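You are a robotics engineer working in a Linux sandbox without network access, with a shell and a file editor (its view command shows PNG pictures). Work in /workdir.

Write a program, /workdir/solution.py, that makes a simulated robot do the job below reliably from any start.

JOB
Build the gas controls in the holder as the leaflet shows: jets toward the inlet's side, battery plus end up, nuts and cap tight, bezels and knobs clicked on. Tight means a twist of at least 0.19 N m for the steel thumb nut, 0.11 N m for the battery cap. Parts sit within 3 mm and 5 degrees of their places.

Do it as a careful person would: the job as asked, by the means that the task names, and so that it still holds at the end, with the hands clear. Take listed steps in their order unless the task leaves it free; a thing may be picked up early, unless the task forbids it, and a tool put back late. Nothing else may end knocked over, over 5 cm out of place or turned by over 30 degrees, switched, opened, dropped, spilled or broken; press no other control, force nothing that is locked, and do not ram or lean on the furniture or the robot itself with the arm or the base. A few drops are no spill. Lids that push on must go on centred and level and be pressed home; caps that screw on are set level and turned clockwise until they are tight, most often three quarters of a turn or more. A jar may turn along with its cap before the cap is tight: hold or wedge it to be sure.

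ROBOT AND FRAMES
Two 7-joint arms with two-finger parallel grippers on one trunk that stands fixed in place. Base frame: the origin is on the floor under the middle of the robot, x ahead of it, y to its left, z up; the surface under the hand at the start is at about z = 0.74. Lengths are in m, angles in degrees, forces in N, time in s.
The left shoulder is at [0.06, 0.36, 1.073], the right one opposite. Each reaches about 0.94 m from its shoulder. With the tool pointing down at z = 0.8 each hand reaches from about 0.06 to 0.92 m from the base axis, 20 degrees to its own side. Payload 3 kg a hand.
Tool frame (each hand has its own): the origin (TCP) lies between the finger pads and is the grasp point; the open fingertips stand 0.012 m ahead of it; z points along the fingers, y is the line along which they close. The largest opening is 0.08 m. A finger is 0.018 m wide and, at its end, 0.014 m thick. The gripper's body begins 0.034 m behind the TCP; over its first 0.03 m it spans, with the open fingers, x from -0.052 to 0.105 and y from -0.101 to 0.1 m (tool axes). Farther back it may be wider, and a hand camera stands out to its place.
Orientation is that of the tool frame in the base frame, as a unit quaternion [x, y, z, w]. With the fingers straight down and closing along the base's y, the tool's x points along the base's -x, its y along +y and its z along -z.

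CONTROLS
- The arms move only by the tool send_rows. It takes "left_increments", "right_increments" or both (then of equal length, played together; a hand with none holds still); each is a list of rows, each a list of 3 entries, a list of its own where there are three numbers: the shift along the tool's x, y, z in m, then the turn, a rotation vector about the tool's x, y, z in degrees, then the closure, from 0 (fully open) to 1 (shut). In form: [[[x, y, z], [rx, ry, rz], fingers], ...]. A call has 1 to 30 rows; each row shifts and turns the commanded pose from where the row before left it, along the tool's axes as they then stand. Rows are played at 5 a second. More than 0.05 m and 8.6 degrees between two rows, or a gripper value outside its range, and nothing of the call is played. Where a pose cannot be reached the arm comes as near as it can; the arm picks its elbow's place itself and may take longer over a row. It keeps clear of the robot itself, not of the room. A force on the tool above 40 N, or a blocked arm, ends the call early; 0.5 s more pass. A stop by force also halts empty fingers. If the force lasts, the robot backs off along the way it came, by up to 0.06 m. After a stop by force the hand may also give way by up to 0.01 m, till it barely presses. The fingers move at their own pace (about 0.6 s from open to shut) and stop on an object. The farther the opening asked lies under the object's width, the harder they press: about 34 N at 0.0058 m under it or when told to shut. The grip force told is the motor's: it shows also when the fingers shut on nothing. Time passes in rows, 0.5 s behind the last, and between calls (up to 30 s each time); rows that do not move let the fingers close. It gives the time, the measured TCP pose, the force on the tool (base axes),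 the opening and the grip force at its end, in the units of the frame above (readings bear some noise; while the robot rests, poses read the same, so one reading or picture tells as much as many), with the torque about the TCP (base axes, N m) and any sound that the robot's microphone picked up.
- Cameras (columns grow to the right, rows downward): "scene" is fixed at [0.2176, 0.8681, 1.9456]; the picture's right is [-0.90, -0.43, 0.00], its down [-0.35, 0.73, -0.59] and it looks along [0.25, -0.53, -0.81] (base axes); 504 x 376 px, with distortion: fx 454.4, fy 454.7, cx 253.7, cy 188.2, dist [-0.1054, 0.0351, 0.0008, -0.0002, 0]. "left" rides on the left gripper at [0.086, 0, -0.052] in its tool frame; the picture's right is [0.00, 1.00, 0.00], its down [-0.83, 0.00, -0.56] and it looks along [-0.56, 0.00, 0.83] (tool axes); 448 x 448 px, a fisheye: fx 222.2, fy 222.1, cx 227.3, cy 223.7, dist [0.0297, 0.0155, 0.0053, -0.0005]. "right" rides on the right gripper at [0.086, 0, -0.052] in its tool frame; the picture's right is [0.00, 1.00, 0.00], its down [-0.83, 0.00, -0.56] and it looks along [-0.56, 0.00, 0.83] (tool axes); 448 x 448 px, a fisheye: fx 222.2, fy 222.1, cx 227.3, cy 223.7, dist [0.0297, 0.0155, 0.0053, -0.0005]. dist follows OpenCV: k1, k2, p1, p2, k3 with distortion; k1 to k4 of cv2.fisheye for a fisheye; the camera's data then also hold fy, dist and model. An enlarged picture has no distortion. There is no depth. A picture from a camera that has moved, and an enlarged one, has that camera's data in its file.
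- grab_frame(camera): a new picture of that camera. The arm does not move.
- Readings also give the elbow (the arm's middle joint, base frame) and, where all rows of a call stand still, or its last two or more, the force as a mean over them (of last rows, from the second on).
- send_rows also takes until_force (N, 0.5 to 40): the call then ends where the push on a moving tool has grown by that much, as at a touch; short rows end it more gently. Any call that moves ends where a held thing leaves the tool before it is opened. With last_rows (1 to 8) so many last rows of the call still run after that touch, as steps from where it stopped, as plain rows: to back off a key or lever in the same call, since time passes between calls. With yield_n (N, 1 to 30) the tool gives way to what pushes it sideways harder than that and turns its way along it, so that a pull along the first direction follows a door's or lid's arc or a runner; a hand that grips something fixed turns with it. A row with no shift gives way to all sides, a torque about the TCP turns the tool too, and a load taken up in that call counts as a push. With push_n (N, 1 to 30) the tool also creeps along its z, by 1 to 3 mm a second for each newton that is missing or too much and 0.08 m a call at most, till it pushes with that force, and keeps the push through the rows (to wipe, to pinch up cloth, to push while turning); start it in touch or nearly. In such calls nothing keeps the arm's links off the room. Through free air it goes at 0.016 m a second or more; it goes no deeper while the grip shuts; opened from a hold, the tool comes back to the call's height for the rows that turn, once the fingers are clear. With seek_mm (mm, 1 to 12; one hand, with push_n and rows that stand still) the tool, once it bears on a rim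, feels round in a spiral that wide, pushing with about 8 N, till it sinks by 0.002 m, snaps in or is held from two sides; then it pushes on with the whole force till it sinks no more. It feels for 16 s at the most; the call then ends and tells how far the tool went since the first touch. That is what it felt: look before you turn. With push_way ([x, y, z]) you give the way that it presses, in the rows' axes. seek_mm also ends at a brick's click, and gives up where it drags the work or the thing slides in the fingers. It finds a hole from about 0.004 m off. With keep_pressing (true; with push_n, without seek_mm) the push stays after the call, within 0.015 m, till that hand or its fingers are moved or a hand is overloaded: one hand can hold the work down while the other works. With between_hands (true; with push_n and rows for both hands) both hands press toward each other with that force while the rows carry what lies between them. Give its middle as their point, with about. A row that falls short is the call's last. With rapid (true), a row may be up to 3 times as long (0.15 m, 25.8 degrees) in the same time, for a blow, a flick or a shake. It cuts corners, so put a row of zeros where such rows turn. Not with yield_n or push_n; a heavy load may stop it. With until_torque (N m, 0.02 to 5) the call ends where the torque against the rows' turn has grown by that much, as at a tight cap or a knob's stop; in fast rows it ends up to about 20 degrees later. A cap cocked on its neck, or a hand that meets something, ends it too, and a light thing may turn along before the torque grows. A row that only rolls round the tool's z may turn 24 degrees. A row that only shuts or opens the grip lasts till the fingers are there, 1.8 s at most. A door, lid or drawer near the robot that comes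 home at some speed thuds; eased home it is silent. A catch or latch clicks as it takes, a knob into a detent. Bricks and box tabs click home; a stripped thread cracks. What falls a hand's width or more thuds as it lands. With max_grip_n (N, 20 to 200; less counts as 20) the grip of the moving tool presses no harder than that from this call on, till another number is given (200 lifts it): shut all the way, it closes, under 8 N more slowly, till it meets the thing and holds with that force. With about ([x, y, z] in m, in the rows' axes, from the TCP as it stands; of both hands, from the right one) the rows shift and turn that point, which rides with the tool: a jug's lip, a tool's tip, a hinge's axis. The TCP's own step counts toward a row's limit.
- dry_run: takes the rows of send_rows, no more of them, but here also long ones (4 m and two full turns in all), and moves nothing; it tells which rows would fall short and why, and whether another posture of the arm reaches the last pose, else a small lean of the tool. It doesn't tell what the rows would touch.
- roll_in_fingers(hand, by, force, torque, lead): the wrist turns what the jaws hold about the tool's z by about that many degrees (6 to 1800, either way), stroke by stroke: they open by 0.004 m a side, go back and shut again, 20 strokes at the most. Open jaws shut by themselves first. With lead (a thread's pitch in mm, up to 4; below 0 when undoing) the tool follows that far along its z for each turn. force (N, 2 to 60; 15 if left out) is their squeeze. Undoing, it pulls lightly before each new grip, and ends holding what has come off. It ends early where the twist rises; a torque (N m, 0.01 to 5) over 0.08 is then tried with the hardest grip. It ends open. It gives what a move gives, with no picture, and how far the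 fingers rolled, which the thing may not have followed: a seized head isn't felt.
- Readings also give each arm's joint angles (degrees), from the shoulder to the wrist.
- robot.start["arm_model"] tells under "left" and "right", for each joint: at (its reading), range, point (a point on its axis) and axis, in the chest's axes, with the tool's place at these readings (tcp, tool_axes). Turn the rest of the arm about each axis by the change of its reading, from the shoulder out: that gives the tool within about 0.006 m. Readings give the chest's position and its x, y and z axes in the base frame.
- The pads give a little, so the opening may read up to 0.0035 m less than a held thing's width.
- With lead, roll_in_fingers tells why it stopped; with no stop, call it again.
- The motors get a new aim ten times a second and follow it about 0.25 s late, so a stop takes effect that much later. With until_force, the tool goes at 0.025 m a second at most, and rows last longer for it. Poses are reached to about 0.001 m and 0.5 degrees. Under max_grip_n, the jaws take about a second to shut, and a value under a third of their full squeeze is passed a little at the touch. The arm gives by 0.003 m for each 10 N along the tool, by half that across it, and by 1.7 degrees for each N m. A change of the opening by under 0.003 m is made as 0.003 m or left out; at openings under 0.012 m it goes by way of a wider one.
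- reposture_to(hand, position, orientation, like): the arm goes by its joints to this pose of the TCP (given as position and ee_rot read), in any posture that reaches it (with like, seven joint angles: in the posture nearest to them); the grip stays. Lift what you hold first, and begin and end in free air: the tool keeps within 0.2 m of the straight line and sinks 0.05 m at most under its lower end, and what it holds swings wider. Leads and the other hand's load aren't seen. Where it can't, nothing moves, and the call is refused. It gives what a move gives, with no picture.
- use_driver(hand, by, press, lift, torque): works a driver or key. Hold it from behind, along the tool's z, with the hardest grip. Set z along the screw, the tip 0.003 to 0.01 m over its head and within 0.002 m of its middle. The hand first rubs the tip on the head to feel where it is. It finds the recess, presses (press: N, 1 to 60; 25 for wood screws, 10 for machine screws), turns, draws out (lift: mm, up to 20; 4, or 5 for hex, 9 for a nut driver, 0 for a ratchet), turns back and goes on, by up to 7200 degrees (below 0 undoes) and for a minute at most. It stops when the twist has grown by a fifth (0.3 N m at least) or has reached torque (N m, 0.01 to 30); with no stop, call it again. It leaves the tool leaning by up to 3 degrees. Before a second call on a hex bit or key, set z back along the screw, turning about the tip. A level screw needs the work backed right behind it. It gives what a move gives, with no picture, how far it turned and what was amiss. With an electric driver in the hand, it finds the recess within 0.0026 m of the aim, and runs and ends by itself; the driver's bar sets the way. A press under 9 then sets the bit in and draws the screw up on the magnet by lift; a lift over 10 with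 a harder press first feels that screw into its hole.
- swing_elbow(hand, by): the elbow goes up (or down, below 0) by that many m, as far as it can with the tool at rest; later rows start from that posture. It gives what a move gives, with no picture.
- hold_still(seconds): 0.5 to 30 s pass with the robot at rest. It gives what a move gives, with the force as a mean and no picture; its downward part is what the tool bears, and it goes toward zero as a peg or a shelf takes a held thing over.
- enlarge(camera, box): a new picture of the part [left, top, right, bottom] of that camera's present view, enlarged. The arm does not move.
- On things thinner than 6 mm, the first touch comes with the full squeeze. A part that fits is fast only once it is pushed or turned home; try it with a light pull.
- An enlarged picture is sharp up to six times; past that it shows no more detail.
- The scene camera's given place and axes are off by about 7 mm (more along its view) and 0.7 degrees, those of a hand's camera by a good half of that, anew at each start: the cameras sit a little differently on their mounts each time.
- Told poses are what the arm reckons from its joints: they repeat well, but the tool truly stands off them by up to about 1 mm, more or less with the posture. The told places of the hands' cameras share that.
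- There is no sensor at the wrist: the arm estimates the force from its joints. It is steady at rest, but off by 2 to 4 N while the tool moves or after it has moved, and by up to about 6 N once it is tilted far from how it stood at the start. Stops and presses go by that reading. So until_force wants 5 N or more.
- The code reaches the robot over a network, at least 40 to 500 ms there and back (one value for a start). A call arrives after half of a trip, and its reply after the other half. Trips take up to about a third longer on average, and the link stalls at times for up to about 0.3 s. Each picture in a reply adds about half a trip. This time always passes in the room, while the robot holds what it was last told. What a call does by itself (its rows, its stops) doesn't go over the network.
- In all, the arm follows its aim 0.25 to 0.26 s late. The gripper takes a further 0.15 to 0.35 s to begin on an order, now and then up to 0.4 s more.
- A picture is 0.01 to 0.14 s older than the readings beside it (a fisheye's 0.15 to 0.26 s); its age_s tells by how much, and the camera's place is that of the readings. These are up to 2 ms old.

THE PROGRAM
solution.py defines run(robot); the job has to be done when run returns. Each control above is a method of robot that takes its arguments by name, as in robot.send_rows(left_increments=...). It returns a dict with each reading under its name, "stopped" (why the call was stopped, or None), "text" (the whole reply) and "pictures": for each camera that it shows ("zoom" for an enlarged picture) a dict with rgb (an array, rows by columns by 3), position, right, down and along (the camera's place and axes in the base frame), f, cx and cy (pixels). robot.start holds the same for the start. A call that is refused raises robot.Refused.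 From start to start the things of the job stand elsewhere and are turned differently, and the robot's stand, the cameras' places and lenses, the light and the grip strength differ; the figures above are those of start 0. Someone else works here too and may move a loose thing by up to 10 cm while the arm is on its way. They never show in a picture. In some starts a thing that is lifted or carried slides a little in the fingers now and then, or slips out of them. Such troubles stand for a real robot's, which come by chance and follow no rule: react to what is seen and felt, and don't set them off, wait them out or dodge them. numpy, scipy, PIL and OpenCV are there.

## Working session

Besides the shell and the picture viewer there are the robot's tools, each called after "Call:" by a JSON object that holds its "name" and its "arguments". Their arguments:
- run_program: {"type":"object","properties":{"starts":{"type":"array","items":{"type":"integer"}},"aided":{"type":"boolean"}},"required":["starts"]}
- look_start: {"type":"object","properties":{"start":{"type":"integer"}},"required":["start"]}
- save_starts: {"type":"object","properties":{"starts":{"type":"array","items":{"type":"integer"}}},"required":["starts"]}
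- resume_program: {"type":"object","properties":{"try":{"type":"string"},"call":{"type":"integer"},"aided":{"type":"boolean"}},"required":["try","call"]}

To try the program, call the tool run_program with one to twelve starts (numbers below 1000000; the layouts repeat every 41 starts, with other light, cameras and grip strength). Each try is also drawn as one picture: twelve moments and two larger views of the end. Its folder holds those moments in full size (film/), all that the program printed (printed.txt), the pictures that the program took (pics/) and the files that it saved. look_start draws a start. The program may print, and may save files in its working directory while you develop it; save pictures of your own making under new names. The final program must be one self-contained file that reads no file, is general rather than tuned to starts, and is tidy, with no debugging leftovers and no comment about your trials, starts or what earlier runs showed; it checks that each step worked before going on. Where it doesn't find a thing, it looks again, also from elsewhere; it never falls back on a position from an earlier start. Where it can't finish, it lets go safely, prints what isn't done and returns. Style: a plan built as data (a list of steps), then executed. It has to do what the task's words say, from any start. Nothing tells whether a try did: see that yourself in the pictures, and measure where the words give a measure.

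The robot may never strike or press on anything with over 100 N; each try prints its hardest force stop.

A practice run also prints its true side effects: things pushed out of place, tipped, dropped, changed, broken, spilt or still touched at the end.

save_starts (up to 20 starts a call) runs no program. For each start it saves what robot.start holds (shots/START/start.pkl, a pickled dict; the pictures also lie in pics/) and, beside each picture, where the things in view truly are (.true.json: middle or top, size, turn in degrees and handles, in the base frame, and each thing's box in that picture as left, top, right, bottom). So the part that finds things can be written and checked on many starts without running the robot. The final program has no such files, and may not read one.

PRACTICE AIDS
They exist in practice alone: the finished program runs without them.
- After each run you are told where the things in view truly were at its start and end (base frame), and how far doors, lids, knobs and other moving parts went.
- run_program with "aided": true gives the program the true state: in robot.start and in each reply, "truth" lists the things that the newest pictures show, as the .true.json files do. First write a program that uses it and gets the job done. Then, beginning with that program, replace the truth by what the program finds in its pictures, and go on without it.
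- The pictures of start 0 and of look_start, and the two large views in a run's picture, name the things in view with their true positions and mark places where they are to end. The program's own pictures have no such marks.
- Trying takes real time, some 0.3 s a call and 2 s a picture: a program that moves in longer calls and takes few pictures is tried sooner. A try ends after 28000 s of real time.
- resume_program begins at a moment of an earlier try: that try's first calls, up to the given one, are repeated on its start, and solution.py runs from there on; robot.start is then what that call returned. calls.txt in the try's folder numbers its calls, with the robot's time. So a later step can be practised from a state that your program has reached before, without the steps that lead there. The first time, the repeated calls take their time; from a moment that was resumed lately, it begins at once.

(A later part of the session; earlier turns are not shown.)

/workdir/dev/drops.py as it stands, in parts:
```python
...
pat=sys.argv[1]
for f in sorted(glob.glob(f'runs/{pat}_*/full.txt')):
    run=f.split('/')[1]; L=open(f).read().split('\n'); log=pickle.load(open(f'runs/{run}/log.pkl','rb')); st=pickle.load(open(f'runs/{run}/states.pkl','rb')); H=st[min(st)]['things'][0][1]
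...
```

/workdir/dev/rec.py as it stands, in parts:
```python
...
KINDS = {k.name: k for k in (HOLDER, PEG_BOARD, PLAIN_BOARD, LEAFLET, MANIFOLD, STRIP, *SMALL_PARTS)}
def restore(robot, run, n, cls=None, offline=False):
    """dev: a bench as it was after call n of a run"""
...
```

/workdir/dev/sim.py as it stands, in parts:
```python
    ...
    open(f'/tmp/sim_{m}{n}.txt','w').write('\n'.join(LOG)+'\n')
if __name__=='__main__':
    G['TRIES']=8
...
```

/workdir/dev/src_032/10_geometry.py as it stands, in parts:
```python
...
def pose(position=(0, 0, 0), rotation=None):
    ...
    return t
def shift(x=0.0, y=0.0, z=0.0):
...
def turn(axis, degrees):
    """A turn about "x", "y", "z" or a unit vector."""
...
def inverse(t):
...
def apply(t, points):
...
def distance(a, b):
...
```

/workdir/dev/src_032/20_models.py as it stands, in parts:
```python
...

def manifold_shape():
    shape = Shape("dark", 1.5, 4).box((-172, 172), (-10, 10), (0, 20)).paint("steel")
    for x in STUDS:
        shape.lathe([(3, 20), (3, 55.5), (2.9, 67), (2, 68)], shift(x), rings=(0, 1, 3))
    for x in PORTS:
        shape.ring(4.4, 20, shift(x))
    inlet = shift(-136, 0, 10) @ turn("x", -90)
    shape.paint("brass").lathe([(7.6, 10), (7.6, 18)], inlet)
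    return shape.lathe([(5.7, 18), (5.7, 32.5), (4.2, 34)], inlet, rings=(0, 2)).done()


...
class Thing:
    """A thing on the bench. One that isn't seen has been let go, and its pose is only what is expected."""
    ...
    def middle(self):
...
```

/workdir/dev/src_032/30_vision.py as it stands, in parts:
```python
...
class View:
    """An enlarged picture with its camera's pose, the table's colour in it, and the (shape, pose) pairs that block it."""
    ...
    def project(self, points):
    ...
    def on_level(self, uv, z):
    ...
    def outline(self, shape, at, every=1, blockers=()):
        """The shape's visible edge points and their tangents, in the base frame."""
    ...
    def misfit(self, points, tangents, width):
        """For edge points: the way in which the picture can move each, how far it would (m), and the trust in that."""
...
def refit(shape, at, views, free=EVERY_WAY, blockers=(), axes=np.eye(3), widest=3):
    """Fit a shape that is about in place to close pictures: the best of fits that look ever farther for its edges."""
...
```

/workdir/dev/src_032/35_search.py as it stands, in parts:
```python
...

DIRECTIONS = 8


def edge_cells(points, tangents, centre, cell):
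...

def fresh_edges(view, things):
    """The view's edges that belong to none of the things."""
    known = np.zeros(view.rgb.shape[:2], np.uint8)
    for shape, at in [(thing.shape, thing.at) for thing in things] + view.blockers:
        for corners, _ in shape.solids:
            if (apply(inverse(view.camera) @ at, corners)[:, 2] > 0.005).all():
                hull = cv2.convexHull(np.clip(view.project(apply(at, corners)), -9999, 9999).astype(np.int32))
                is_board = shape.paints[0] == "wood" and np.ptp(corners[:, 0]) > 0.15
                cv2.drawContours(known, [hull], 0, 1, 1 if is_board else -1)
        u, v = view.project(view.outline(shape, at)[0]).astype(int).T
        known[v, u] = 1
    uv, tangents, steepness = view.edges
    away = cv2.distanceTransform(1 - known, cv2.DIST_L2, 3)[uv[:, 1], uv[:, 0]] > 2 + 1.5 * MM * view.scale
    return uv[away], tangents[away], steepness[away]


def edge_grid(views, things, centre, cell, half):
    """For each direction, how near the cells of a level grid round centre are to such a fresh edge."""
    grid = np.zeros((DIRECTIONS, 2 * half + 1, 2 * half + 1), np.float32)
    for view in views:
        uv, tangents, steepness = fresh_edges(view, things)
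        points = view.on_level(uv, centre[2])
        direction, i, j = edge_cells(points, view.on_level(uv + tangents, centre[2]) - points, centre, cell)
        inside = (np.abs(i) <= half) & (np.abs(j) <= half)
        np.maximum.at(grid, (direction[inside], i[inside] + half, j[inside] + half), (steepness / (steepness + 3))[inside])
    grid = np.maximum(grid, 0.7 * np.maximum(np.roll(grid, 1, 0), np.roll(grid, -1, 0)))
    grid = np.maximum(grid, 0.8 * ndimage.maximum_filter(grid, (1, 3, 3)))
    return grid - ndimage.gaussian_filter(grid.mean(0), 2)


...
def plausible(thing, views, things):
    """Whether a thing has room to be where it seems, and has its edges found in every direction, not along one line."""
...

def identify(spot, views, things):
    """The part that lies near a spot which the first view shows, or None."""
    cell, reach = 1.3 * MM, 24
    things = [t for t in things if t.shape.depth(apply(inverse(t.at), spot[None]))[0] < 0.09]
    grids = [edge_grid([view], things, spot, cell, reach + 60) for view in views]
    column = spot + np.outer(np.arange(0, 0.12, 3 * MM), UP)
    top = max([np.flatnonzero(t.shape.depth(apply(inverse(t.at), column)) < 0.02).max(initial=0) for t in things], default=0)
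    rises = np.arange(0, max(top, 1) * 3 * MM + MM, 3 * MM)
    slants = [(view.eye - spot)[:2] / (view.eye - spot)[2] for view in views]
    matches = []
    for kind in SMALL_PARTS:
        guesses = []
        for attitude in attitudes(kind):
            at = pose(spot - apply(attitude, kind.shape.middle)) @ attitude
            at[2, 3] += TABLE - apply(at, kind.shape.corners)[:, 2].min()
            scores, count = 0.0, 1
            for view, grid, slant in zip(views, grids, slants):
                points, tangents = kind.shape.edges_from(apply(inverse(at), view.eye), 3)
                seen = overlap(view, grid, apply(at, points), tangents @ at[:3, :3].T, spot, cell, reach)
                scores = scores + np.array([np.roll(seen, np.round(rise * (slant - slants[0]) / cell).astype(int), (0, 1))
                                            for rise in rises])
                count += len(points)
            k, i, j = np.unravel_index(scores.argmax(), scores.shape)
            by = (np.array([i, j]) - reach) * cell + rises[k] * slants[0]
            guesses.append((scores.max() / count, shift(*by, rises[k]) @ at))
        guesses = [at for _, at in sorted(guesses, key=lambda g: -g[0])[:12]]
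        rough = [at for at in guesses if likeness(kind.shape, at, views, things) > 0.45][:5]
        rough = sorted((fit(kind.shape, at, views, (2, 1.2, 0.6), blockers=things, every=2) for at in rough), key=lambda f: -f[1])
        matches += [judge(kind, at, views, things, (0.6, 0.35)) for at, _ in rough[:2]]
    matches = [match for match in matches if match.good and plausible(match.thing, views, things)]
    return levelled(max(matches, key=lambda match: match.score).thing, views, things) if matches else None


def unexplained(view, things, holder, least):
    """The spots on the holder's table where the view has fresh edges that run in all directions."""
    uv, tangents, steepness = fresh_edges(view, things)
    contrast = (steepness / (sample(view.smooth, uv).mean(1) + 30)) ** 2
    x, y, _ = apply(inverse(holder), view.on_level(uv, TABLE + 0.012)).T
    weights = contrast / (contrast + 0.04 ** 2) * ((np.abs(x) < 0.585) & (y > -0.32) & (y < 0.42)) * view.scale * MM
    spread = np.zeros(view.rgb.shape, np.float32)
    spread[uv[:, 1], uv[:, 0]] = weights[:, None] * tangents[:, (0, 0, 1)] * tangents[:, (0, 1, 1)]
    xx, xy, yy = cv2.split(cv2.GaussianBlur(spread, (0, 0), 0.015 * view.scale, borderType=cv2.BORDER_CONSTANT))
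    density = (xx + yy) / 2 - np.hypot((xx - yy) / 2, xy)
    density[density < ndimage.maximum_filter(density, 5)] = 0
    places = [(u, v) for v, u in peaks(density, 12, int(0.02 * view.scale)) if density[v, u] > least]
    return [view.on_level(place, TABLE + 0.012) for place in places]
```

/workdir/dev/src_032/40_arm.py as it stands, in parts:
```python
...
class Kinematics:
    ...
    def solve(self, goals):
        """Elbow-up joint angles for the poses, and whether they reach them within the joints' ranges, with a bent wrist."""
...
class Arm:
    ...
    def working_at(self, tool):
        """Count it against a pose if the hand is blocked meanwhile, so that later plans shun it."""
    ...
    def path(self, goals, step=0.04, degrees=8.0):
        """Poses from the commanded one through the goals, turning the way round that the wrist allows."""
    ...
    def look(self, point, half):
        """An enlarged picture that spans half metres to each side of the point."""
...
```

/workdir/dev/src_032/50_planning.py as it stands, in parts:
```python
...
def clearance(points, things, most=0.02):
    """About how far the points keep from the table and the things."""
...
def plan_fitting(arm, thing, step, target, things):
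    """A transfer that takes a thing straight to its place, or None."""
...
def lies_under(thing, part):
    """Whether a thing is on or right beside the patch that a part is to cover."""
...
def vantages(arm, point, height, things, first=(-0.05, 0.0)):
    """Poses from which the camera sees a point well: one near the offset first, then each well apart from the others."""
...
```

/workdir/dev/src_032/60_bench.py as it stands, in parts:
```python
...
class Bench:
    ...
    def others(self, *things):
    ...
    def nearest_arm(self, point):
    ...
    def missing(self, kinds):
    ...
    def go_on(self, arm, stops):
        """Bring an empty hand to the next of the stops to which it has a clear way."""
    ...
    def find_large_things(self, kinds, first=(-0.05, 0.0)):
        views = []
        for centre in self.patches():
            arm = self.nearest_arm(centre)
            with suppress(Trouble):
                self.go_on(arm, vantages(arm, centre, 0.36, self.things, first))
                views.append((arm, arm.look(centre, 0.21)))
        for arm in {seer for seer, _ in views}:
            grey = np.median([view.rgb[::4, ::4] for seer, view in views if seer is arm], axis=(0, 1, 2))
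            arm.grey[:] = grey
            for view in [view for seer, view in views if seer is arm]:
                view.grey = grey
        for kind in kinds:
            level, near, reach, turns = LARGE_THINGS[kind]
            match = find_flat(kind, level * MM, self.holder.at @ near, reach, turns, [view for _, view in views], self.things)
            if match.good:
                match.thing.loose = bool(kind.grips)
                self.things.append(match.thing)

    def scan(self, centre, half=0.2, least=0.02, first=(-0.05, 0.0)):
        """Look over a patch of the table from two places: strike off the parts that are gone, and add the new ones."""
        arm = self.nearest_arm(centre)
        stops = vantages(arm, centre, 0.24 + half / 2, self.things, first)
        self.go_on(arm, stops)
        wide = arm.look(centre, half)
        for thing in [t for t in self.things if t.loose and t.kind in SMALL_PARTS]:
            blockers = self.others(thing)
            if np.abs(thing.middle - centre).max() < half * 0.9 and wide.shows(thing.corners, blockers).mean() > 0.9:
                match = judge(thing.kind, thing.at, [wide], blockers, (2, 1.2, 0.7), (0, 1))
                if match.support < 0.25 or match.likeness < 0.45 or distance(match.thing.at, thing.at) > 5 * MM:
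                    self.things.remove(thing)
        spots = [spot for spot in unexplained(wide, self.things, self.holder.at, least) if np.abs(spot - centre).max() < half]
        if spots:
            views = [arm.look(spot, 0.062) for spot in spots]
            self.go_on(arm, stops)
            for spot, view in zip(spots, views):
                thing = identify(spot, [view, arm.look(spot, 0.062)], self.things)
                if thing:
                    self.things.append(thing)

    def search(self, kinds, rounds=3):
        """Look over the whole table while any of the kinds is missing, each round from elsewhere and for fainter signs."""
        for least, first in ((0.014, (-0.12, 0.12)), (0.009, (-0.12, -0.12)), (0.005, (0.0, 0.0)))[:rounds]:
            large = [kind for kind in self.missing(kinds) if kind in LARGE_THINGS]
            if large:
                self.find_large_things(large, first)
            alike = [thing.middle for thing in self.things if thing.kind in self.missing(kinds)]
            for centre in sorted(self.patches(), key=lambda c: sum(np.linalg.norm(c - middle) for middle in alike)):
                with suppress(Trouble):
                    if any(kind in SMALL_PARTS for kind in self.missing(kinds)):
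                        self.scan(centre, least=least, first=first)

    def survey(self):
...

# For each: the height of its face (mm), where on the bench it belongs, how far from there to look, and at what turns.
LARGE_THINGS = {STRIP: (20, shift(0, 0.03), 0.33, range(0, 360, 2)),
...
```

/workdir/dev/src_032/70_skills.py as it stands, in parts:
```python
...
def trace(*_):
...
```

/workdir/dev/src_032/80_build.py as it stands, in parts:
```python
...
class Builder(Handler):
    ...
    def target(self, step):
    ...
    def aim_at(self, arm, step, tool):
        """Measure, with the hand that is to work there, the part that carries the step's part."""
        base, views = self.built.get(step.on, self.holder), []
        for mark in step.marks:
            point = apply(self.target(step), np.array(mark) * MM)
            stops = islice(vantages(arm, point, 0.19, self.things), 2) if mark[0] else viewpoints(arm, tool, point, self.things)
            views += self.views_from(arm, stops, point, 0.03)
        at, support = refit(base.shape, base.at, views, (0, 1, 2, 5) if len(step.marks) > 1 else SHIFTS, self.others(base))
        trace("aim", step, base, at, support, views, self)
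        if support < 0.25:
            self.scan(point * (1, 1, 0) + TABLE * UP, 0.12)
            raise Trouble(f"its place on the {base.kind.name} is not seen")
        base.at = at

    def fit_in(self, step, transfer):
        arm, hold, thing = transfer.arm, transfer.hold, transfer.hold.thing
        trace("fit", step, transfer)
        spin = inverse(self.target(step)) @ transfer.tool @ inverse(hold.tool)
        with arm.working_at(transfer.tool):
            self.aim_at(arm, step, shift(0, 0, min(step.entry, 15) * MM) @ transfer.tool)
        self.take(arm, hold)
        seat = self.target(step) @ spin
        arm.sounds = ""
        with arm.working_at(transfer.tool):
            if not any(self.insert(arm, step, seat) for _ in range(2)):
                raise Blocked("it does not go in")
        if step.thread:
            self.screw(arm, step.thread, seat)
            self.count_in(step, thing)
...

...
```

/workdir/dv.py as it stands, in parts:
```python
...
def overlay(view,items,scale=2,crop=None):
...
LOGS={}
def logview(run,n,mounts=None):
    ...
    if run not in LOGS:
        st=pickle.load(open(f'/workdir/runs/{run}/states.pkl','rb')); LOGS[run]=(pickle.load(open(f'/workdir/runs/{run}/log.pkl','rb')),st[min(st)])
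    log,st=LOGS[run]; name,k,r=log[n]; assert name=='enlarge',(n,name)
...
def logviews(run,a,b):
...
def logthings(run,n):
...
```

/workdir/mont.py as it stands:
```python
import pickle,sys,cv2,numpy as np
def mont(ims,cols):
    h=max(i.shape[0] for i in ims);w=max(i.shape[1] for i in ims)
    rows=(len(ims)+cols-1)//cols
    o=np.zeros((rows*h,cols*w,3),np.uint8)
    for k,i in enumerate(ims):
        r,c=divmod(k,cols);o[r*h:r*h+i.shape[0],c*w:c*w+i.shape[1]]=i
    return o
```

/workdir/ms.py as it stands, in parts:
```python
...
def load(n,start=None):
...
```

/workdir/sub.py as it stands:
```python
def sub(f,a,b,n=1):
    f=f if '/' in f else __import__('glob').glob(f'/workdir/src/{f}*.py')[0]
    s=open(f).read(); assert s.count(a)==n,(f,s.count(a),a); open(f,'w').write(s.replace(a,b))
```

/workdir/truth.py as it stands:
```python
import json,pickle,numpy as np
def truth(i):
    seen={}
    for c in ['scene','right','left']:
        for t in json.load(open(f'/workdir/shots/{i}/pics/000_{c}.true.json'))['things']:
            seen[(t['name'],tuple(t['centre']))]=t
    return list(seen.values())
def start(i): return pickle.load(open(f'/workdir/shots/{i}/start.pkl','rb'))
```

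View /workdir/v/a.png

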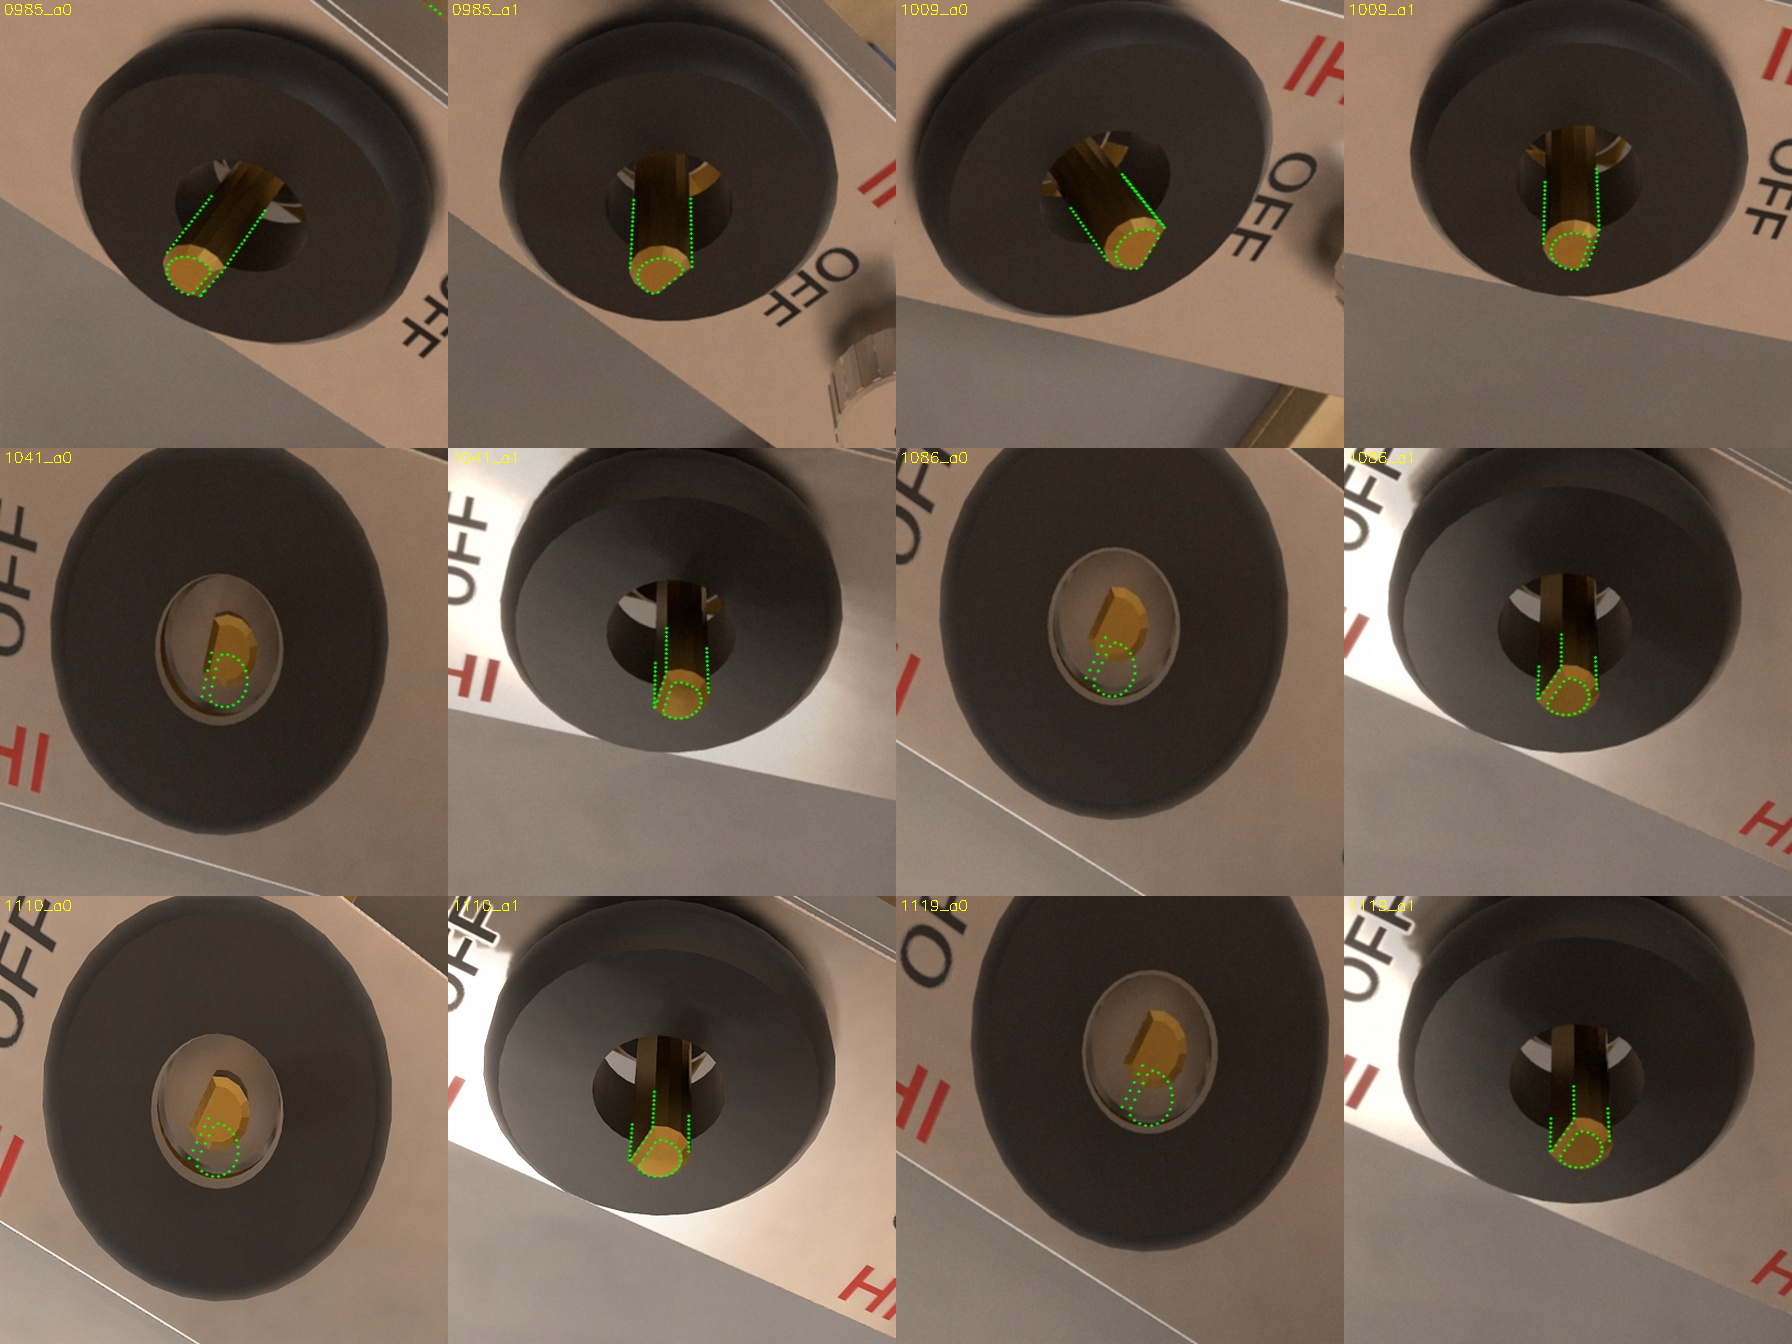

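```bash
cd /workdir; cat > dev/aimtest.py <<'EOF'
from dv import *
import re
def cases(pats):
    for d in sorted(sum([glob.glob(f'runs/{p}_start*') for p in pats],[])):
        run=d[5:]
        if not os.path.exists(d+'/states.pkl'): continue
        st=pickle.load(open(d+'/states.pkl','rb')); step=None
        for l in open(d+'/full.txt'):
            m=re.match(r'== (\d+) fit (knob \d)',l)
            if m: step=m[2]; n0=int(m[1]); continue
            if l.startswith('=='): step=None
            m=re.match(r'(\d+) aim (.*)',l)
            if m and step:
                if n0 in st: yield run,step,n0,int(m[1]),m[2],st[n0]
                step=None
        LOGS.clear()
if __name__=='__main__':
  out=[]
  for run,step,n0,n,txt,st in cases(['031','032','028','027']):
    things=[Thing(KINDS[k],at,l) for k,at,l in st['things']]
    base=things[st['built']['valve '+step[-1]]]; man=things[st['built']['manifold']]; strip=things[st['built']['strip']]
    views=logviews(run,n0+1,n)[-2:]
    out.append((run,step,n,[(t.kind.name,t.at,t.loose) for t in things],things.index(base),things.index(man),things.index(strip),[(v.rgb,v.told,v.camera,v.f,v.centre,v.grey,[(0 if s is PALM else 1,a) for s,a in v.blockers]) for v in views]))
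  pickle.dump(out,open('dev/aims.pkl','wb')); print(len(out))
EOF
./py dev/aimtest.py
cat > dev/aimtest2.py <<'EOF'
from dv import *
def mkview(d):
    rgb,told,cam,f,c,grey,bl=d
    v=View(dict(rgb=rgb,right=told[:3,0],down=told[:3,1],along=told[:3,2],position=told[:3,3],f=f,cx=c[0],cy=c[1]),inverse(told)@cam,grey,[((PALM,FINGER)[k],a) for k,a in bl]); return v
for run,step,n,th,ib,im,isr,vs in pickle.load(open('dev/aims.pkl','rb')):
    things=[Thing(KINDS[k],at,l) for k,at,l in th]; base=things[ib]; views=[mkview(v) for v in vs]; others=[t for t in things if t is not base]
    nominal=things[im].at@shift(PORTS[int(step[-1])-1]*MM,0,0.02)
    r=[]
    for st,free in ((base.at,SHIFTS),(nominal,SHIFTS),(nominal,(0,1))):
        at,sup=refit(base.shape,st,views,free,others)
        per=[fit(base.shape,at,[v],(0.25,),(),others)[1] if 0 else float(v.misfit(*v.outline(base.shape,at,1,others),0.25)[2].mean()) for v in views]
        r.append('%s %.2f (%.2f %.2f)'%(((at-nominal)[:3,3]*1000).round(1),sup,*per))
    print(run[1:3]+run[9:],step[-1],((base.at-nominal)[:3,3]*1000).round(1),' | '.join(r))
EOF
./py dev/aimtest2.py > /tmp/aim.txt; wc -l /tmp/aim.txt; sed 's/  */ /g' /tmp/aim.txt | awk 'NR%3==0 || /^3220/' | cut -c1-170
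```

```text
79
79 /tmp/aim.txt
2714 3 [ 0.6 1. -1.8] [ 0.4 -0.5 -1.2] 0.56 (0.58 0.55) | [ 0.4 -0.5 -1.2] 0.55 (0.57 0.55) | [0.2 0.5 0. ] 0.50 (0.30 0.58)
2724 3 [ 0.8 0.4 -0.1] [ 0.5 0.2 -0. ] 0.58 (0.68 0.48) | [ 0.5 0.2 -0. ] 0.57 (0.68 0.48) | [0.5 0.2 0. ] 0.58 (0.68 0.48)
2727 2 [-1.5 0.1 0.2] [-0.4 -0.2 0.6] 0.57 (0.58 0.57) | [-0.4 -0.2 0.5] 0.57 (0.58 0.57) | [-0. -0.2 0. ] 0.54 (0.51 0.56)
278 2 [ 0.1 -0.3 0.6] [-0.5 -1.1 -0.6] 0.60 (0.63 0.58) | [-0.5 -1.1 -0.6] 0.59 (0.62 0.58) | [-0.7 -1. 0. ] 0.56 (0.53 0.56)
280 2 [ 0.1 -0.2 0.6] [ 2.6 0.5 -1.7] 0.53 (0.49 0.56) | [ 1.6 0.6 -0.4] 0.52 (0.49 0.56) | [1.4 0.7 0. ] 0.52 (0.46 0.55)
2811 2 [0.3 1.4 0.6] [0.4 1.7 1.2] 0.67 (0.68 0.67) | [0.4 1.7 1.2] 0.67 (0.68 0.67) | [-0.5 1.5 0. ] 0.59 (0.40 0.66)
2812 2 [ 0.2 -0.6 0.9] [1.2 1. 0.7] 0.66 (0.71 0.63) | [1.2 1. 0.7] 0.66 (0.72 0.63) | [1.2 0.8 0. ] 0.60 (0.70 0.56)
2813 2 [-0.5 -0.2 1.1] [ 0.3 -0.7 0.8] 0.51 (0.60 0.45) | [ 0.3 -0.7 0.8] 0.51 (0.60 0.45) | [ 0.4 -0.8 0. ] 0.47 (0.61 0.38)
2815 2 [0.2 0.1 0.3] [-0.2 -0.2 0.6] 0.57 (0.65 0.52) | [-0.2 -0.2 0.6] 0.57 (0.63 0.52) | [ 0.3 -0.2 0. ] 0.53 (0.48 0.52)
2816 1 [0.1 0.3 0.1] [0.1 0.3 0. ] 0.63 (0.71 0.57) | [0.1 0.3 0. ] 0.63 (0.70 0.57) | [0.1 0.3 0. ] 0.63 (0.71 0.57)
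282 2 [-0.4 -0.3 0.1] [ 0.3 -0.1 0. ] 0.48 (0.55 0.43) | [ 0.3 -0.1 0. ] 0.48 (0.54 0.43) | [ 0.3 -0.1 0. ] 0.48 (0.54 0.43)
283 2 [-0.4 0.1 0.7] [0.3 0.7 1.1] 0.66 (0.63 0.68) | [0.3 0.7 1.1] 0.66 (0.64 0.68) | [0.2 0.8 0. ] 0.55 (0.61 0.50)
286 2 [ 0.9 0.6 -0.2] [ 2.4 1.8 -1. ] 0.47 (0.35 0.58) | [ 2.4 1.8 -1. ] 0.47 (0.35 0.57) | [2. 1.9 0. ] 0.45 (0.32 0.54)
289 2 [ 0.2 1.2 -0.4] [1.3 1.3 0.2] 0.44 (0.45 0.42) | [1.3 1.3 0.2] 0.44 (0.46 0.42) | [1.4 1.4 0. ] 0.43 (0.44 0.43)
3116 2 [ 0.7 -0.6 0.6] [ 0.6 -0.1 0.3] 0.69 (0.80 0.63) | [ 0.6 -0.1 0.3] 0.69 (0.80 0.63) | [ 0.6 -0. 0. ] 0.69 (0.82 0.62)
3117 2 [ 2.2 0.8 -0.2] [ 0.4 0.9 -0.5] 0.57 (0.63 0.51) | [ 0.4 0.9 -0.5] 0.56 (0.62 0.51) | [0.3 0.8 0. ] 0.54 (0.61 0.48)
3118 1 [-0.6 -0.1 0.5] [ 0.5 -0.2 0.2] 0.62 (0.76 0.58) | [ 0.5 -0.2 0.2] 0.62 (0.77 0.57) | [ 0.5 -0.2 0. ] 0.62 (0.75 0.58)
3121 1 [ 0.4 -1.3 0. ] [ 0.8 -1.2 0.7] 0.60 (0.64 0.56) | [ 0.8 -1.2 0.7] 0.60 (0.63 0.56) | [ 1. -1.2 0. ] 0.55 (0.62 0.46)
3121 3 [ 0.6 -0.9 -0.1] [-0.5 -2.6 0.1] 0.62 (0.68 0.56) | [-0.6 -2.6 0.1] 0.61 (0.66 0.56) | [-0.5 -2.6 0. ] 0.60 (0.66 0.55)
3122 3 [0. 0.2 0.1] [-0.2 -0.6 -0.5] 0.55 (0.71 0.45) | [-0.2 -0.6 -0.5] 0.55 (0.72 0.45) | [-0.3 -0.5 0. ] 0.52 (0.72 0.41)
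3125 3 [ 1.5 1.5 -0.6] [ 1.4 2.3 -0.3] 0.53 (0.53 0.52) | [ 1.4 2.3 -0.3] 0.53 (0.53 0.52) | [1.4 2.2 0. ] 0.53 (0.51 0.51)
3126 3 [ 0.4 0.4 -0. ] [-0.1 0.1 0.2] 0.59 (0.64 0.55) | [-0.1 0.1 0.3] 0.59 (0.63 0.56) | [-0. 0.2 0. ] 0.58 (0.64 0.53)
3128 3 [-0.4 0.3 -0.3] [-0.1 -0.3 0.3] 0.47 (0.48 0.46) | [-0.1 -0.3 0.3] 0.47 (0.48 0.46) | [-0.1 -0.4 0. ] 0.46 (0.48 0.43)
317 3 [0.6 0.1 0.2] [ 0.3 -0.9 0.3] 0.60 (0.63 0.57) | [ 0.2 -0.9 0.3] 0.59 (0.62 0.57) | [ 0.2 -1. 0. ] 0.60 (0.64 0.56)
3219 1 [-0.2 -0.7 1.3] [-0.6 1.1 0.6] 0.57 (0.65 0.52) | [-0.6 1.1 0.6] 0.56 (0.63 0.52) | [-0.6 1. 0. ] 0.53 (0.64 0.46)
3220 1 [ 0.4 -0.5 0.2] [ 1.8 -0.4 1.8] 0.55 (0.55 0.55) | [ 1.8 -0.4 1.8] 0.55 (0.55 0.55) | [ 1.3 -0.6 0. ] 0.37 (0.35 0.39)
3220 2 [ 0.2 -0.3 0.2] [-0.8 -1.2 -3.6] 0.45 (0.21 0.56) | [-1.7 -1.4 -4.8] 0.43 (0.20 0.53) | [ 2. -0.5 0. ] 0.57 (0.46 0.61)
3220 2 [-3.2 -0.4 -5.4] [-2.4 -2.2 -6.2] 0.39 (0.20 0.49) | [ 1.5 0.1 -0.5] 0.56 (0.47 0.59) | [1.9 0.2 0. ] 0.54 (0.42 0.59)
```

```bash
cd /workdir; cat > dev/aimtest2.py <<'EOF'
from dv import *
def mkview(d):
    rgb,told,cam,f,c,grey,bl=d
    v=View(dict(rgb=rgb,right=told[:3,0],down=told[:3,1],along=told[:3,2],position=told[:3,3],f=f,cx=c[0],cy=c[1]),inverse(told)@cam,grey,[((PALM,FINGER)[k],a) for k,a in bl]); return v
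for run,step,n,th,ib,im,isr,vs in pickle.load(open('dev/aims.pkl','rb')):
    things=[Thing(KINDS[k],at,l) for k,at,l in th]; base=things[ib]; views=[mkview(v) for v in vs]; others=[t for t in things if t is not base]
    nominal=things[im].at@shift(PORTS[int(step[-1])-1]*MM,0,0.02)
    a,s=refit(base.shape,base.at,views,SHIFTS,others)
    l,_=refit(base.shape,base.at,views,(0,1),others,widest=5)
    b,t=fit(base.shape,l,views,WIDTHS[-4:],SHIFTS,others)
    if distance(a,b)>0.3*MM: print(run[1:3]+run[9:],step[-1],((base.at-nominal)[:3,3]*1000).round(1),((a-nominal)[:3,3]*1000).round(1),'%.2f'%s,((b-nominal)[:3,3]*1000).round(1),'%.2f'%t)
EOF
./py dev/aimtest2.py
```

```text
2727 1 [-0.6 -0.8  0.8] [0.  0.4 1.6] 0.56 [-0.2  0.3  1.4] 0.56
280 2 [ 0.1 -0.2  0.6] [ 2.6  0.5 -1.7] 0.53 [1.  0.7 0.4] 0.52
283 1 [-0.  -0.5  0.8] [-0.4  0.4  1.4] 0.41 [0.1 0.7 0.6] 0.39
286 3 [0.1 0.  0.6] [0.5 1.5 1.6] 0.39 [ 1.3  0.7 -0.2] 0.34
3126 2 [-0.2  1.2  0.2] [-0.8  1.7  1.4] 0.39 [ 0.2  2.6 -0.4] 0.38
3220 2 [ 0.2 -0.3  0.2] [-0.8 -1.2 -3.6] 0.45 [ 2.5 -0.4  0.6] 0.62
```

```bash
cd /workdir; cat > /tmp/e1.py <<'EOF'
from sub import sub
sub('35','''def fresh_edges(view, things):
    """The view's edges that belong to none of the things."""
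    known = np.zeros(view.rgb.shape[:2], np.uint8)
    for shape, at in [(thing.shape, thing.at) for thing in things] + view.blockers:
        for corners, _ in shape.solids:
            if (apply(inverse(view.camera) @ at, corners)[:, 2] > 0.005).all():
                hull = cv2.convexHull(np.clip(view.project(apply(at, corners)), -9999, 9999).astype(np.int32))
                is_board = shape.paints[0] == "wood" and np.ptp(corners[:, 0]) > 0.15
                cv2.drawContours(known, [hull], 0, 1, 1 if is_board else -1)
        u, v = view.project(view.outline(shape, at)[0]).astype(int).T
''','''def fresh_edges(view, things, floor=TABLE):
    """The view's edges that belong to none of the things. Boards, and whatever is under the floor, may carry new ones."""
    known = np.zeros(view.rgb.shape[:2], np.uint8)
    for shape, at in [(thing.shape, thing.at) for thing in things] + view.blockers:
        for corners, _ in shape.solids:
            solid = apply(at, corners)
            if solid[:, 2].max() > floor + 3 * MM and (apply(inverse(view.camera), solid)[:, 2] > 0.005).all():
                hull = cv2.convexHull(np.clip(view.project(solid), -9999, 9999).astype(np.int32))
                is_board = shape.paints[0] == "wood" and np.ptp(corners[:, 0]) > 0.15
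                cv2.drawContours(known, [hull], 0, 1, 1 if is_board else -1)
        u, v = view.project(view.outline(shape, at, 1, things if floor > TABLE + MM else ())[0]).astype(int).T
''')
sub('35','''def edge_grid(views, things, centre, cell, half):''','''def edge_grid(views, things, centre, cell, half, floor=TABLE):''')
sub('35','''        uv, tangents, steepness = fresh_edges(view, things)
        points = view''','''        uv, tangents, steepness = fresh_edges(view, things, floor)
        points = view''')
sub('35','''def identify(spot, views, things):
    """The part that lies near a spot which the first view shows, or None."""
    cell, reach = 1.3 * MM, 24
''','''def identify(spot, views, things, kinds):
    """The part of one of the kinds that lies near a spot, a little over its floor, which the first view shows, or None."""
    cell, reach, floor = 1.3 * MM, 24, spot[2] - SPOT_HEIGHT
''')
sub('35','''cell, reach + 60) for view''','''cell, reach + 60, floor) for view''')
sub('35','''    for kind in SMALL_PARTS:
        guesses = []''','''    for kind in kinds:
        guesses = []''')
sub('35','''at[2, 3] += TABLE - apply(at, kind.shape.corners)''','''at[2, 3] += floor - apply(at, kind.shape.corners)''')
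sub('35','''DIRECTIONS = 8
''','''DIRECTIONS = 8
SPOT_HEIGHT = 0.012
''')
sub('35','''view.on_level(uv, TABLE + 0.012)).T''','''view.on_level(uv, TABLE + SPOT_HEIGHT)).T''')
sub('35','''view.on_level(place, TABLE + 0.012)''','''view.on_level(place, TABLE + SPOT_HEIGHT)''')
sub('35','''    matches = [match for match in matches if match.good and plausible''','''    trace("identify", spot, views, matches, things) if floor > TABLE + MM else None
    matches = [match for match in matches if match.good and plausible''')
sub('60','''                thing = identify(spot, [view, arm.look(spot, 0.062)], self.things)
                if thing:
                    self.things.append(thing)
''','''                thing = identify(spot, [view, arm.look(spot, 0.062)], self.things, SMALL_PARTS)
                if thing:
                    self.things.append(thing)

    def scan_top(self, carrier, kinds, first):
        """Look along the top of a long part, from two places, for missing small parts that have fallen on it."""
        for end in (-1, 1):
            spots = apply(carrier.at, [(end * x, 0, TOPS[carrier.kind] * MM + SPOT_HEIGHT) for x in (0.025, 0.075, 0.125, 0.175)])
            arm = self.nearest_arm(spots[1])
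            stops, views = vantages(arm, spots.mean(0), 0.26, self.things, first), []
            for _ in range(2 * bool(self.missing(kinds))):
                self.go_on(arm, stops)
                views.append([arm.look(spot, 0.062) for spot in spots])
            for spot, *pair in zip(spots, *views):
                thing = self.missing(kinds) and identify(spot, pair, self.things, self.missing(kinds))
                if thing and clearance(thing.skin, self.things) < 3 * MM:
                    self.things.append(thing)
''')
sub('60','''                    if any(kind in SMALL_PARTS for kind in self.missing(kinds)):
                        self.scan(centre, least=least, first=first)
''','''                    if self.missing(small):
                        self.scan(centre, least=least, first=first)
            for carrier in sorted((thing for thing in self.things if thing.kind in TOPS), key=lambda thing: -thing.middle[2]):
                with suppress(Trouble):
                    self.scan_top(carrier, small, first)
''')
sub('60','''        for least, first in ((0.014''','''        small = [kind for kind in kinds if kind in SMALL_PARTS]
        for least, first in ((0.014''')
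sub('60','''# For each: the height''','''TOPS = {HOLDER: 12, MANIFOLD: 15, STRIP: 20.6}

# For each: the height''')
sub('80','''        at, support = refit(base.shape, base.at, views, (0, 1, 2, 5) if len(step.marks) > 1 else SHIFTS, self.others(base))
''','''        free, others = (0, 1, 2, 5) if len(step.marks) > 1 else SHIFTS, self.others(base)
        level, _ = refit(base.shape, base.at, views, (0, 1), others, widest=5)
        at, support = max(refit(base.shape, base.at, views, free, others), fit(base.shape, level, views, WIDTHS[-4:], free, others),
                          key=lambda found: found[1])
''')
sub('80','''        with arm.working_at(transfer.tool):
            self.aim_at(arm, step, shift(0, 0, min(step.entry, 15) * MM) @ transfer.tool)
''','''        if not lies_under(thing, Thing(step.kind, self.target(step))):
            with arm.working_at(transfer.tool):
                self.aim_at(arm, step, shift(0, 0, min(step.entry, 15) * MM) @ transfer.tool)
''')
EOF
./py /tmp/e1.py; grep -n "DROP\|measure nut\|measure bezel\|measure spacer" runs/032_start43/full.txt | tail -5 | cut -c1-150; grep -n "DROP" runs/032_start{4,5,19,29}/full.txt | cut -c1-100; cat dev/drops.py; ./py dev/drops.py 031 | head -30
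```

```text
209:727 measure nut [ 0.3578 -0.1571  0.7524] tilt 89.9 sup 0.62 like 1.00 [-1.19 -0.42  0.44] mm [ 0.64  0.36 -0.08] deg
212:745 measure nut [ 0.3591 -0.1589  0.7468] tilt 1.2 sup 0.59 like 0.93 [-0.24 -0.59 -0.71] mm [ 1.13 -0.52  0.11] deg
216:753 measure nut [ 0.3591 -0.1584  0.7471] tilt 0.1 sup 0.76 like 0.91 [ 0.34 -0.22  0.34] mm [-0.1   0.06 -0.  ] deg
218:761 DROP nut [160.   1. 138.]
221:767 measure nut [ 0.5407 -0.1264  0.8344] tilt 9.5 sup 0.16 like 1.00 [ -5.24  -0.9  -33.77] mm [  9.2   10.63 164.18] deg
runs/032_start4/full.txt:58:232 DROP valve [-101.   23.  199.]
runs/032_start4/full.txt:88:334 DROP valve [ 55.  -1. 157.]
runs/032_start4/full.txt:118:417 DROP spacer [159.  -2. 145.]
runs/032_start5/full.txt:46:196 DROP valve [-104.   -1.  131.]
runs/032_start5/full.txt:88:396 DROP valve [  99. -218.  131.]
runs/032_start5/full.txt:129:556 DROP spacer [-160.   -0.  144.]
runs/032_start19/full.txt:74:270 DROP valve [ 56.   1. 133.]
runs/032_start19/full.txt:173:565 DROP nut [-227.   93.  158.]
runs/032_start19/full.txt:192:620 DROP battery [115.   1. 183.]
runs/032_start19/full.txt:234:730 DROP bezel [ 42.   8. 160.]
runs/032_start19/full.txt:261:1068 DROP knob [-24.   0. 159.]
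runs/032_start19/full.txt:277:1132 DROP knob [-279. -182.  162.]
runs/032_start29/full.txt:57:223 DROP valve [ 27. -66. 157.]
runs/032_start29/full.txt:93:343 DROP valve [ 57.  -2. 130.]
runs/032_start29/full.txt:159:547 DROP strip [114.   1. 175.]
runs/032_start29/full.txt:191:662 DROP nut [160.   1. 137.]
from dv import *
import re
pat=sys.argv[1]
for f in sorted(glob.glob(f'runs/{pat}_*/full.txt')):
    run=f.split('/')[1]; L=open(f).read().split('\n'); log=pickle.load(open(f'runs/{run}/log.pkl','rb')); st=pickle.load(open(f'runs/{run}/states.pkl','rb')); H=st[min(st)]['things'][0][1]
    out=[]
    for i,l in enumerate(L):
        if ' DROP ' in l:
            n=int(l.split()[0]); kind=l.split()[2]
            nxt=[x for x in L[i:] if x.startswith('==') and x.split()[3]==kind][:1]
            m=re.search(r'from \[(.*?)\] tilt (\d+)',nxt[0]) if nxt else None
            hand=np.array(re.search(r'\[(.*)\]',l)[1].split(),float).astype(int)
            out.append(f"{kind}@{n} {hand} -> "+(f"{(apply(inverse(H),np.array(m[1].split(),float))*1000).round().astype(int)} t{m[2]} +{int(nxt[0].split()[1])-n}" if m else 'NONE'))
    print(run[4:], '; '.join(out))
start16 
start17 
start18 
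start19 
start21 
start22 
start23 
start25 
start26 
start28 
start4 
start7 
```

```bash
cd /workdir; sed -i 's/MANIFOLD: 15, STRIP/MANIFOLD: 18, STRIP/' src/60_bench.py; cat > dev/toptest.py <<'EOF'
from dv import *
import time
ims=[]
def trace(tag,spot,views,matches,things):
    for m in matches: print('   ',m.thing.kind.name,((m.thing.middle-spot)*1000).round(),'tilt %.0f sup %.2f like %.2f'%(m.thing.tilt,m.support,m.likeness),m.good and plausible(m.thing,views,things),'cl %.1f'%(clearance(m.thing.skin,things)*1000)) if m.good else 0
for run,a,b,car,x,kind in (('032_start5',557,561,MANIFOLD,-0.175,SPACER),('032_start43',762,767,STRIP,0.175,NUT),('032_start29',663,668,STRIP,0.175,NUT),('032_start4',418,422,HOLDER,0.175,SPACER)):
    vs=logviews(run,a,b)[:2]; st=pickle.load(open(f'runs/{run}/states.pkl','rb')); n=max(k for k in st if k<a); things=logthings(run,n)
    c=[t for t in things if t.kind is car][0]; spot=apply(c.at,(x,0,TOPS[car]*MM+SPOT_HEIGHT))
    t0=time.time(); th=identify(spot,vs,things,SMALL_PARTS); print(run,[v.n for v in vs],th and (th.kind.name,th.tilt),time.time()-t0)
    ims+=[overlay(v,[(th.shape,th.at)] if th else [],1) for v in vs]
cv2.imwrite('v/a.png',mont(ims,4))
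EOF
./py dev/toptest.py
```

```text
032_start5 [559, 561] ('spacer', 0.0) 2.5119268894195557
032_start43 [765, 767] ('nut', 0.0) 2.296123743057251
032_start29 [667] None 1.2243428230285645
032_start4 [421] None 1.2488183975219727
```

View /workdir/v/a.png

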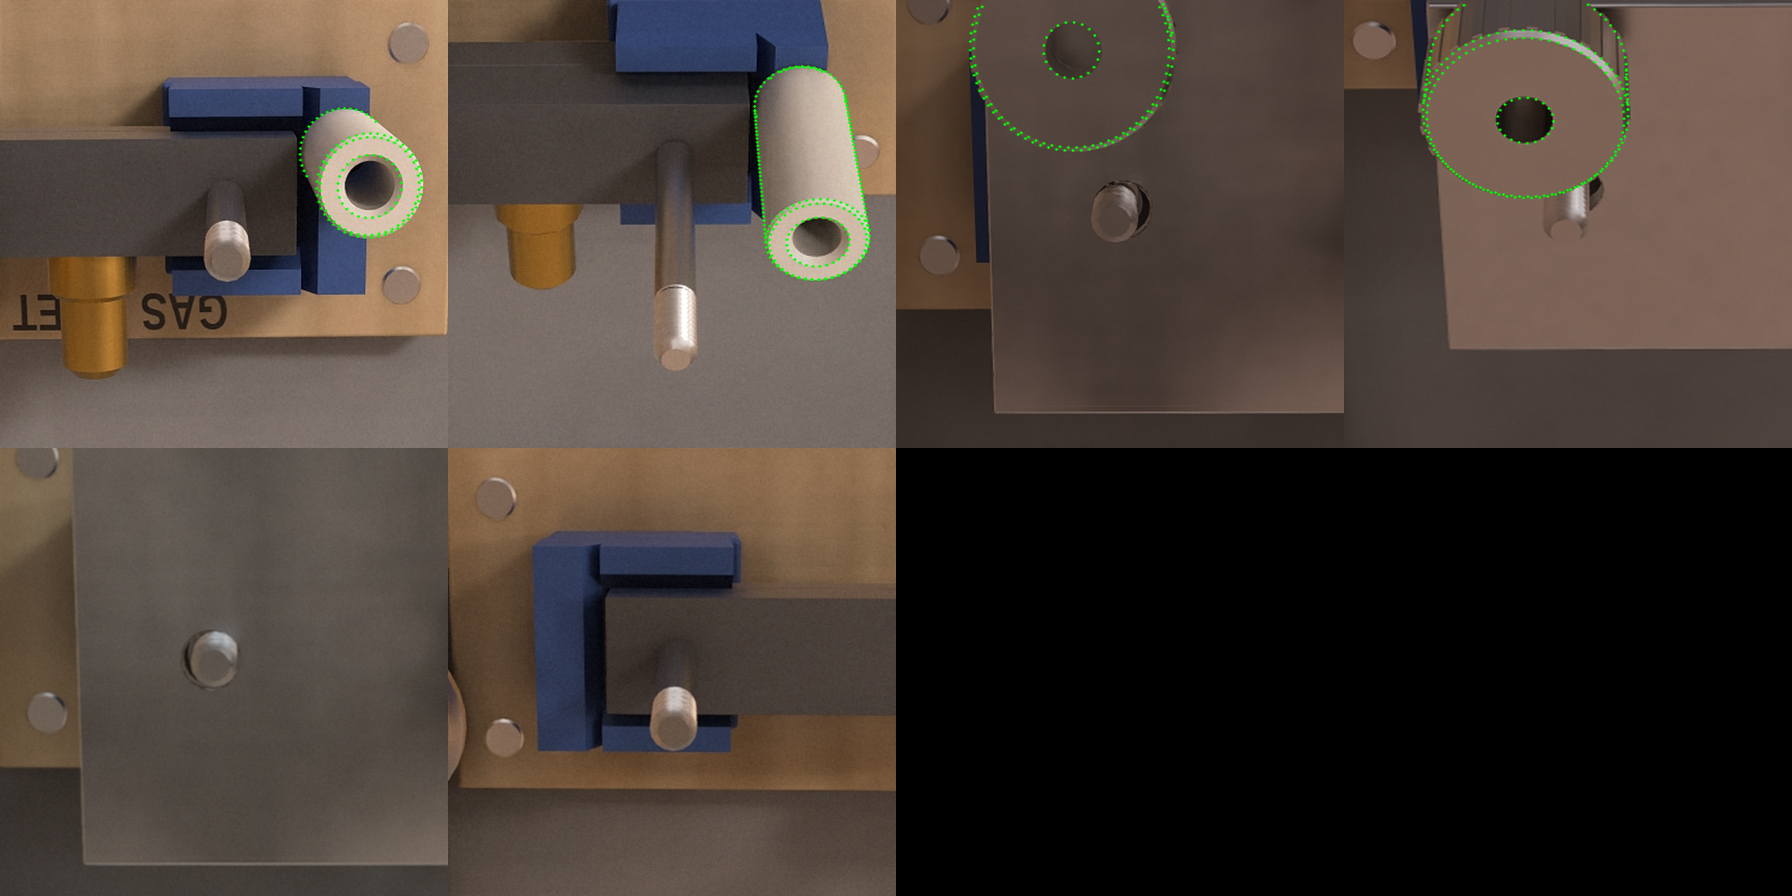

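```bash
cd /workdir; cat > /tmp/t2.py <<'EOF'
from dv import *
import time
for run,a,b,car,x,kind,name in (('032_start5',557,561,MANIFOLD,-0.175,SPACER,'spacer 1'),('032_start43',762,767,STRIP,0.175,NUT,'nut 2')):
    vs=logviews(run,a,b)[:2]; st=pickle.load(open(f'runs/{run}/states.pkl','rb')); n=max(k for k in st if k<a)
    rec,bn=restore(None,run,n,Builder,True); things=bn.things
    c=[t for t in things if t.kind is car][0]; spot=apply(c.at,(x,0,TOPS[car]*MM+SPOT_HEIGHT))
    th=identify(spot,vs,things,[kind]); step=[s for s in PLAN if s.name==name][0]
    print(run,'cl',clearance(th.skin,things),[ (t and round(t.cost,1)) for t in (plan_fitting(arm,th,step,bn.target(step),things) for arm in bn.arms)])
for x,z in ((0.45,0.93),(0.5,0.93),(0.5,1.0),(0.55,1.0)):
  for arm in bn.arms:
    s=np.sign(arm.kinematics.shoulder[1]); out=[]
    for roll in (0,45,90,135,180,225,270,315):
        tool=pose((x,0,z))@turn('x',-90*s)@turn('z',roll)@DOWN
        q,ok=arm.kinematics.solve([tool]); out.append((roll,(tool[:3,0]).round(1)[[0,2]].tolist(),np.degrees(q[0]).round().astype(int).tolist()) if ok[0] else None)
    print(x,z,arm.hand,tool[:3,2].round(),[o for o in out if o][::2])
print(np.degrees(arm.kinematics.limits).round().tolist())
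EOF
./py /tmp/t2.py
```

```text
032_start5 cl -0.00029753660417941585 [np.float64(1.1), np.float64(1.1)]
032_start43 cl 0.0004940568691576622 [np.float64(2.6), np.float64(2.6)]
0.45 0.93 left [ 0. -1.  0.] []
0.45 0.93 right [ 0.  1. -0.] []
0.5 0.93 left [ 0. -1.  0.] [(0, [-1.0, -0.0], [21, 24, 0, 132, 109, 82, -67]), (180, [1.0, 0.0], [21, 24, 0, 132, 109, 82, 113])]
0.5 0.93 right [ 0.  1. -0.] [(0, [-1.0, -0.0], [21, 24, 0, 132, 109, 82, -67]), (180, [1.0, -0.0], [21, 24, 0, 132, 109, 82, 113])]
0.5 1.0 left [ 0. -1.  0.] [(0, [-1.0, -0.0], [21, 14, 0, 135, 108, 79, -60]), (225, [0.7, -0.7], [21, 14, 0, 135, 108, 79, -195])]
0.5 1.0 right [ 0.  1. -0.] [(0, [-1.0, -0.0], [21, 14, 0, 135, 108, 79, -60]), (315, [-0.7, 0.7], [21, 14, 0, 135, 108, 79, -15])]
0.55 1.0 left [ 0. -1.  0.] [(0, [-1.0, -0.0], [19, 19, 0, 126, 106, 79, -57]), (225, [0.7, -0.7], [19, 19, 0, 126, 106, 79, -192])]
0.55 1.0 right [ 0.  1. -0.] [(0, [-1.0, -0.0], [19, 19, 0, 126, 106, 79, -57]), (315, [-0.7, 0.7], [19, 19, 0, 126, 106, 79, -12])]
[[-164.0, 164.0], [-99.0, 99.0], [-164.0, 164.0], [6.0, 174.0], [-164.0, 164.0], [-33.0, 179.0], [-209.0, 119.0]]
```

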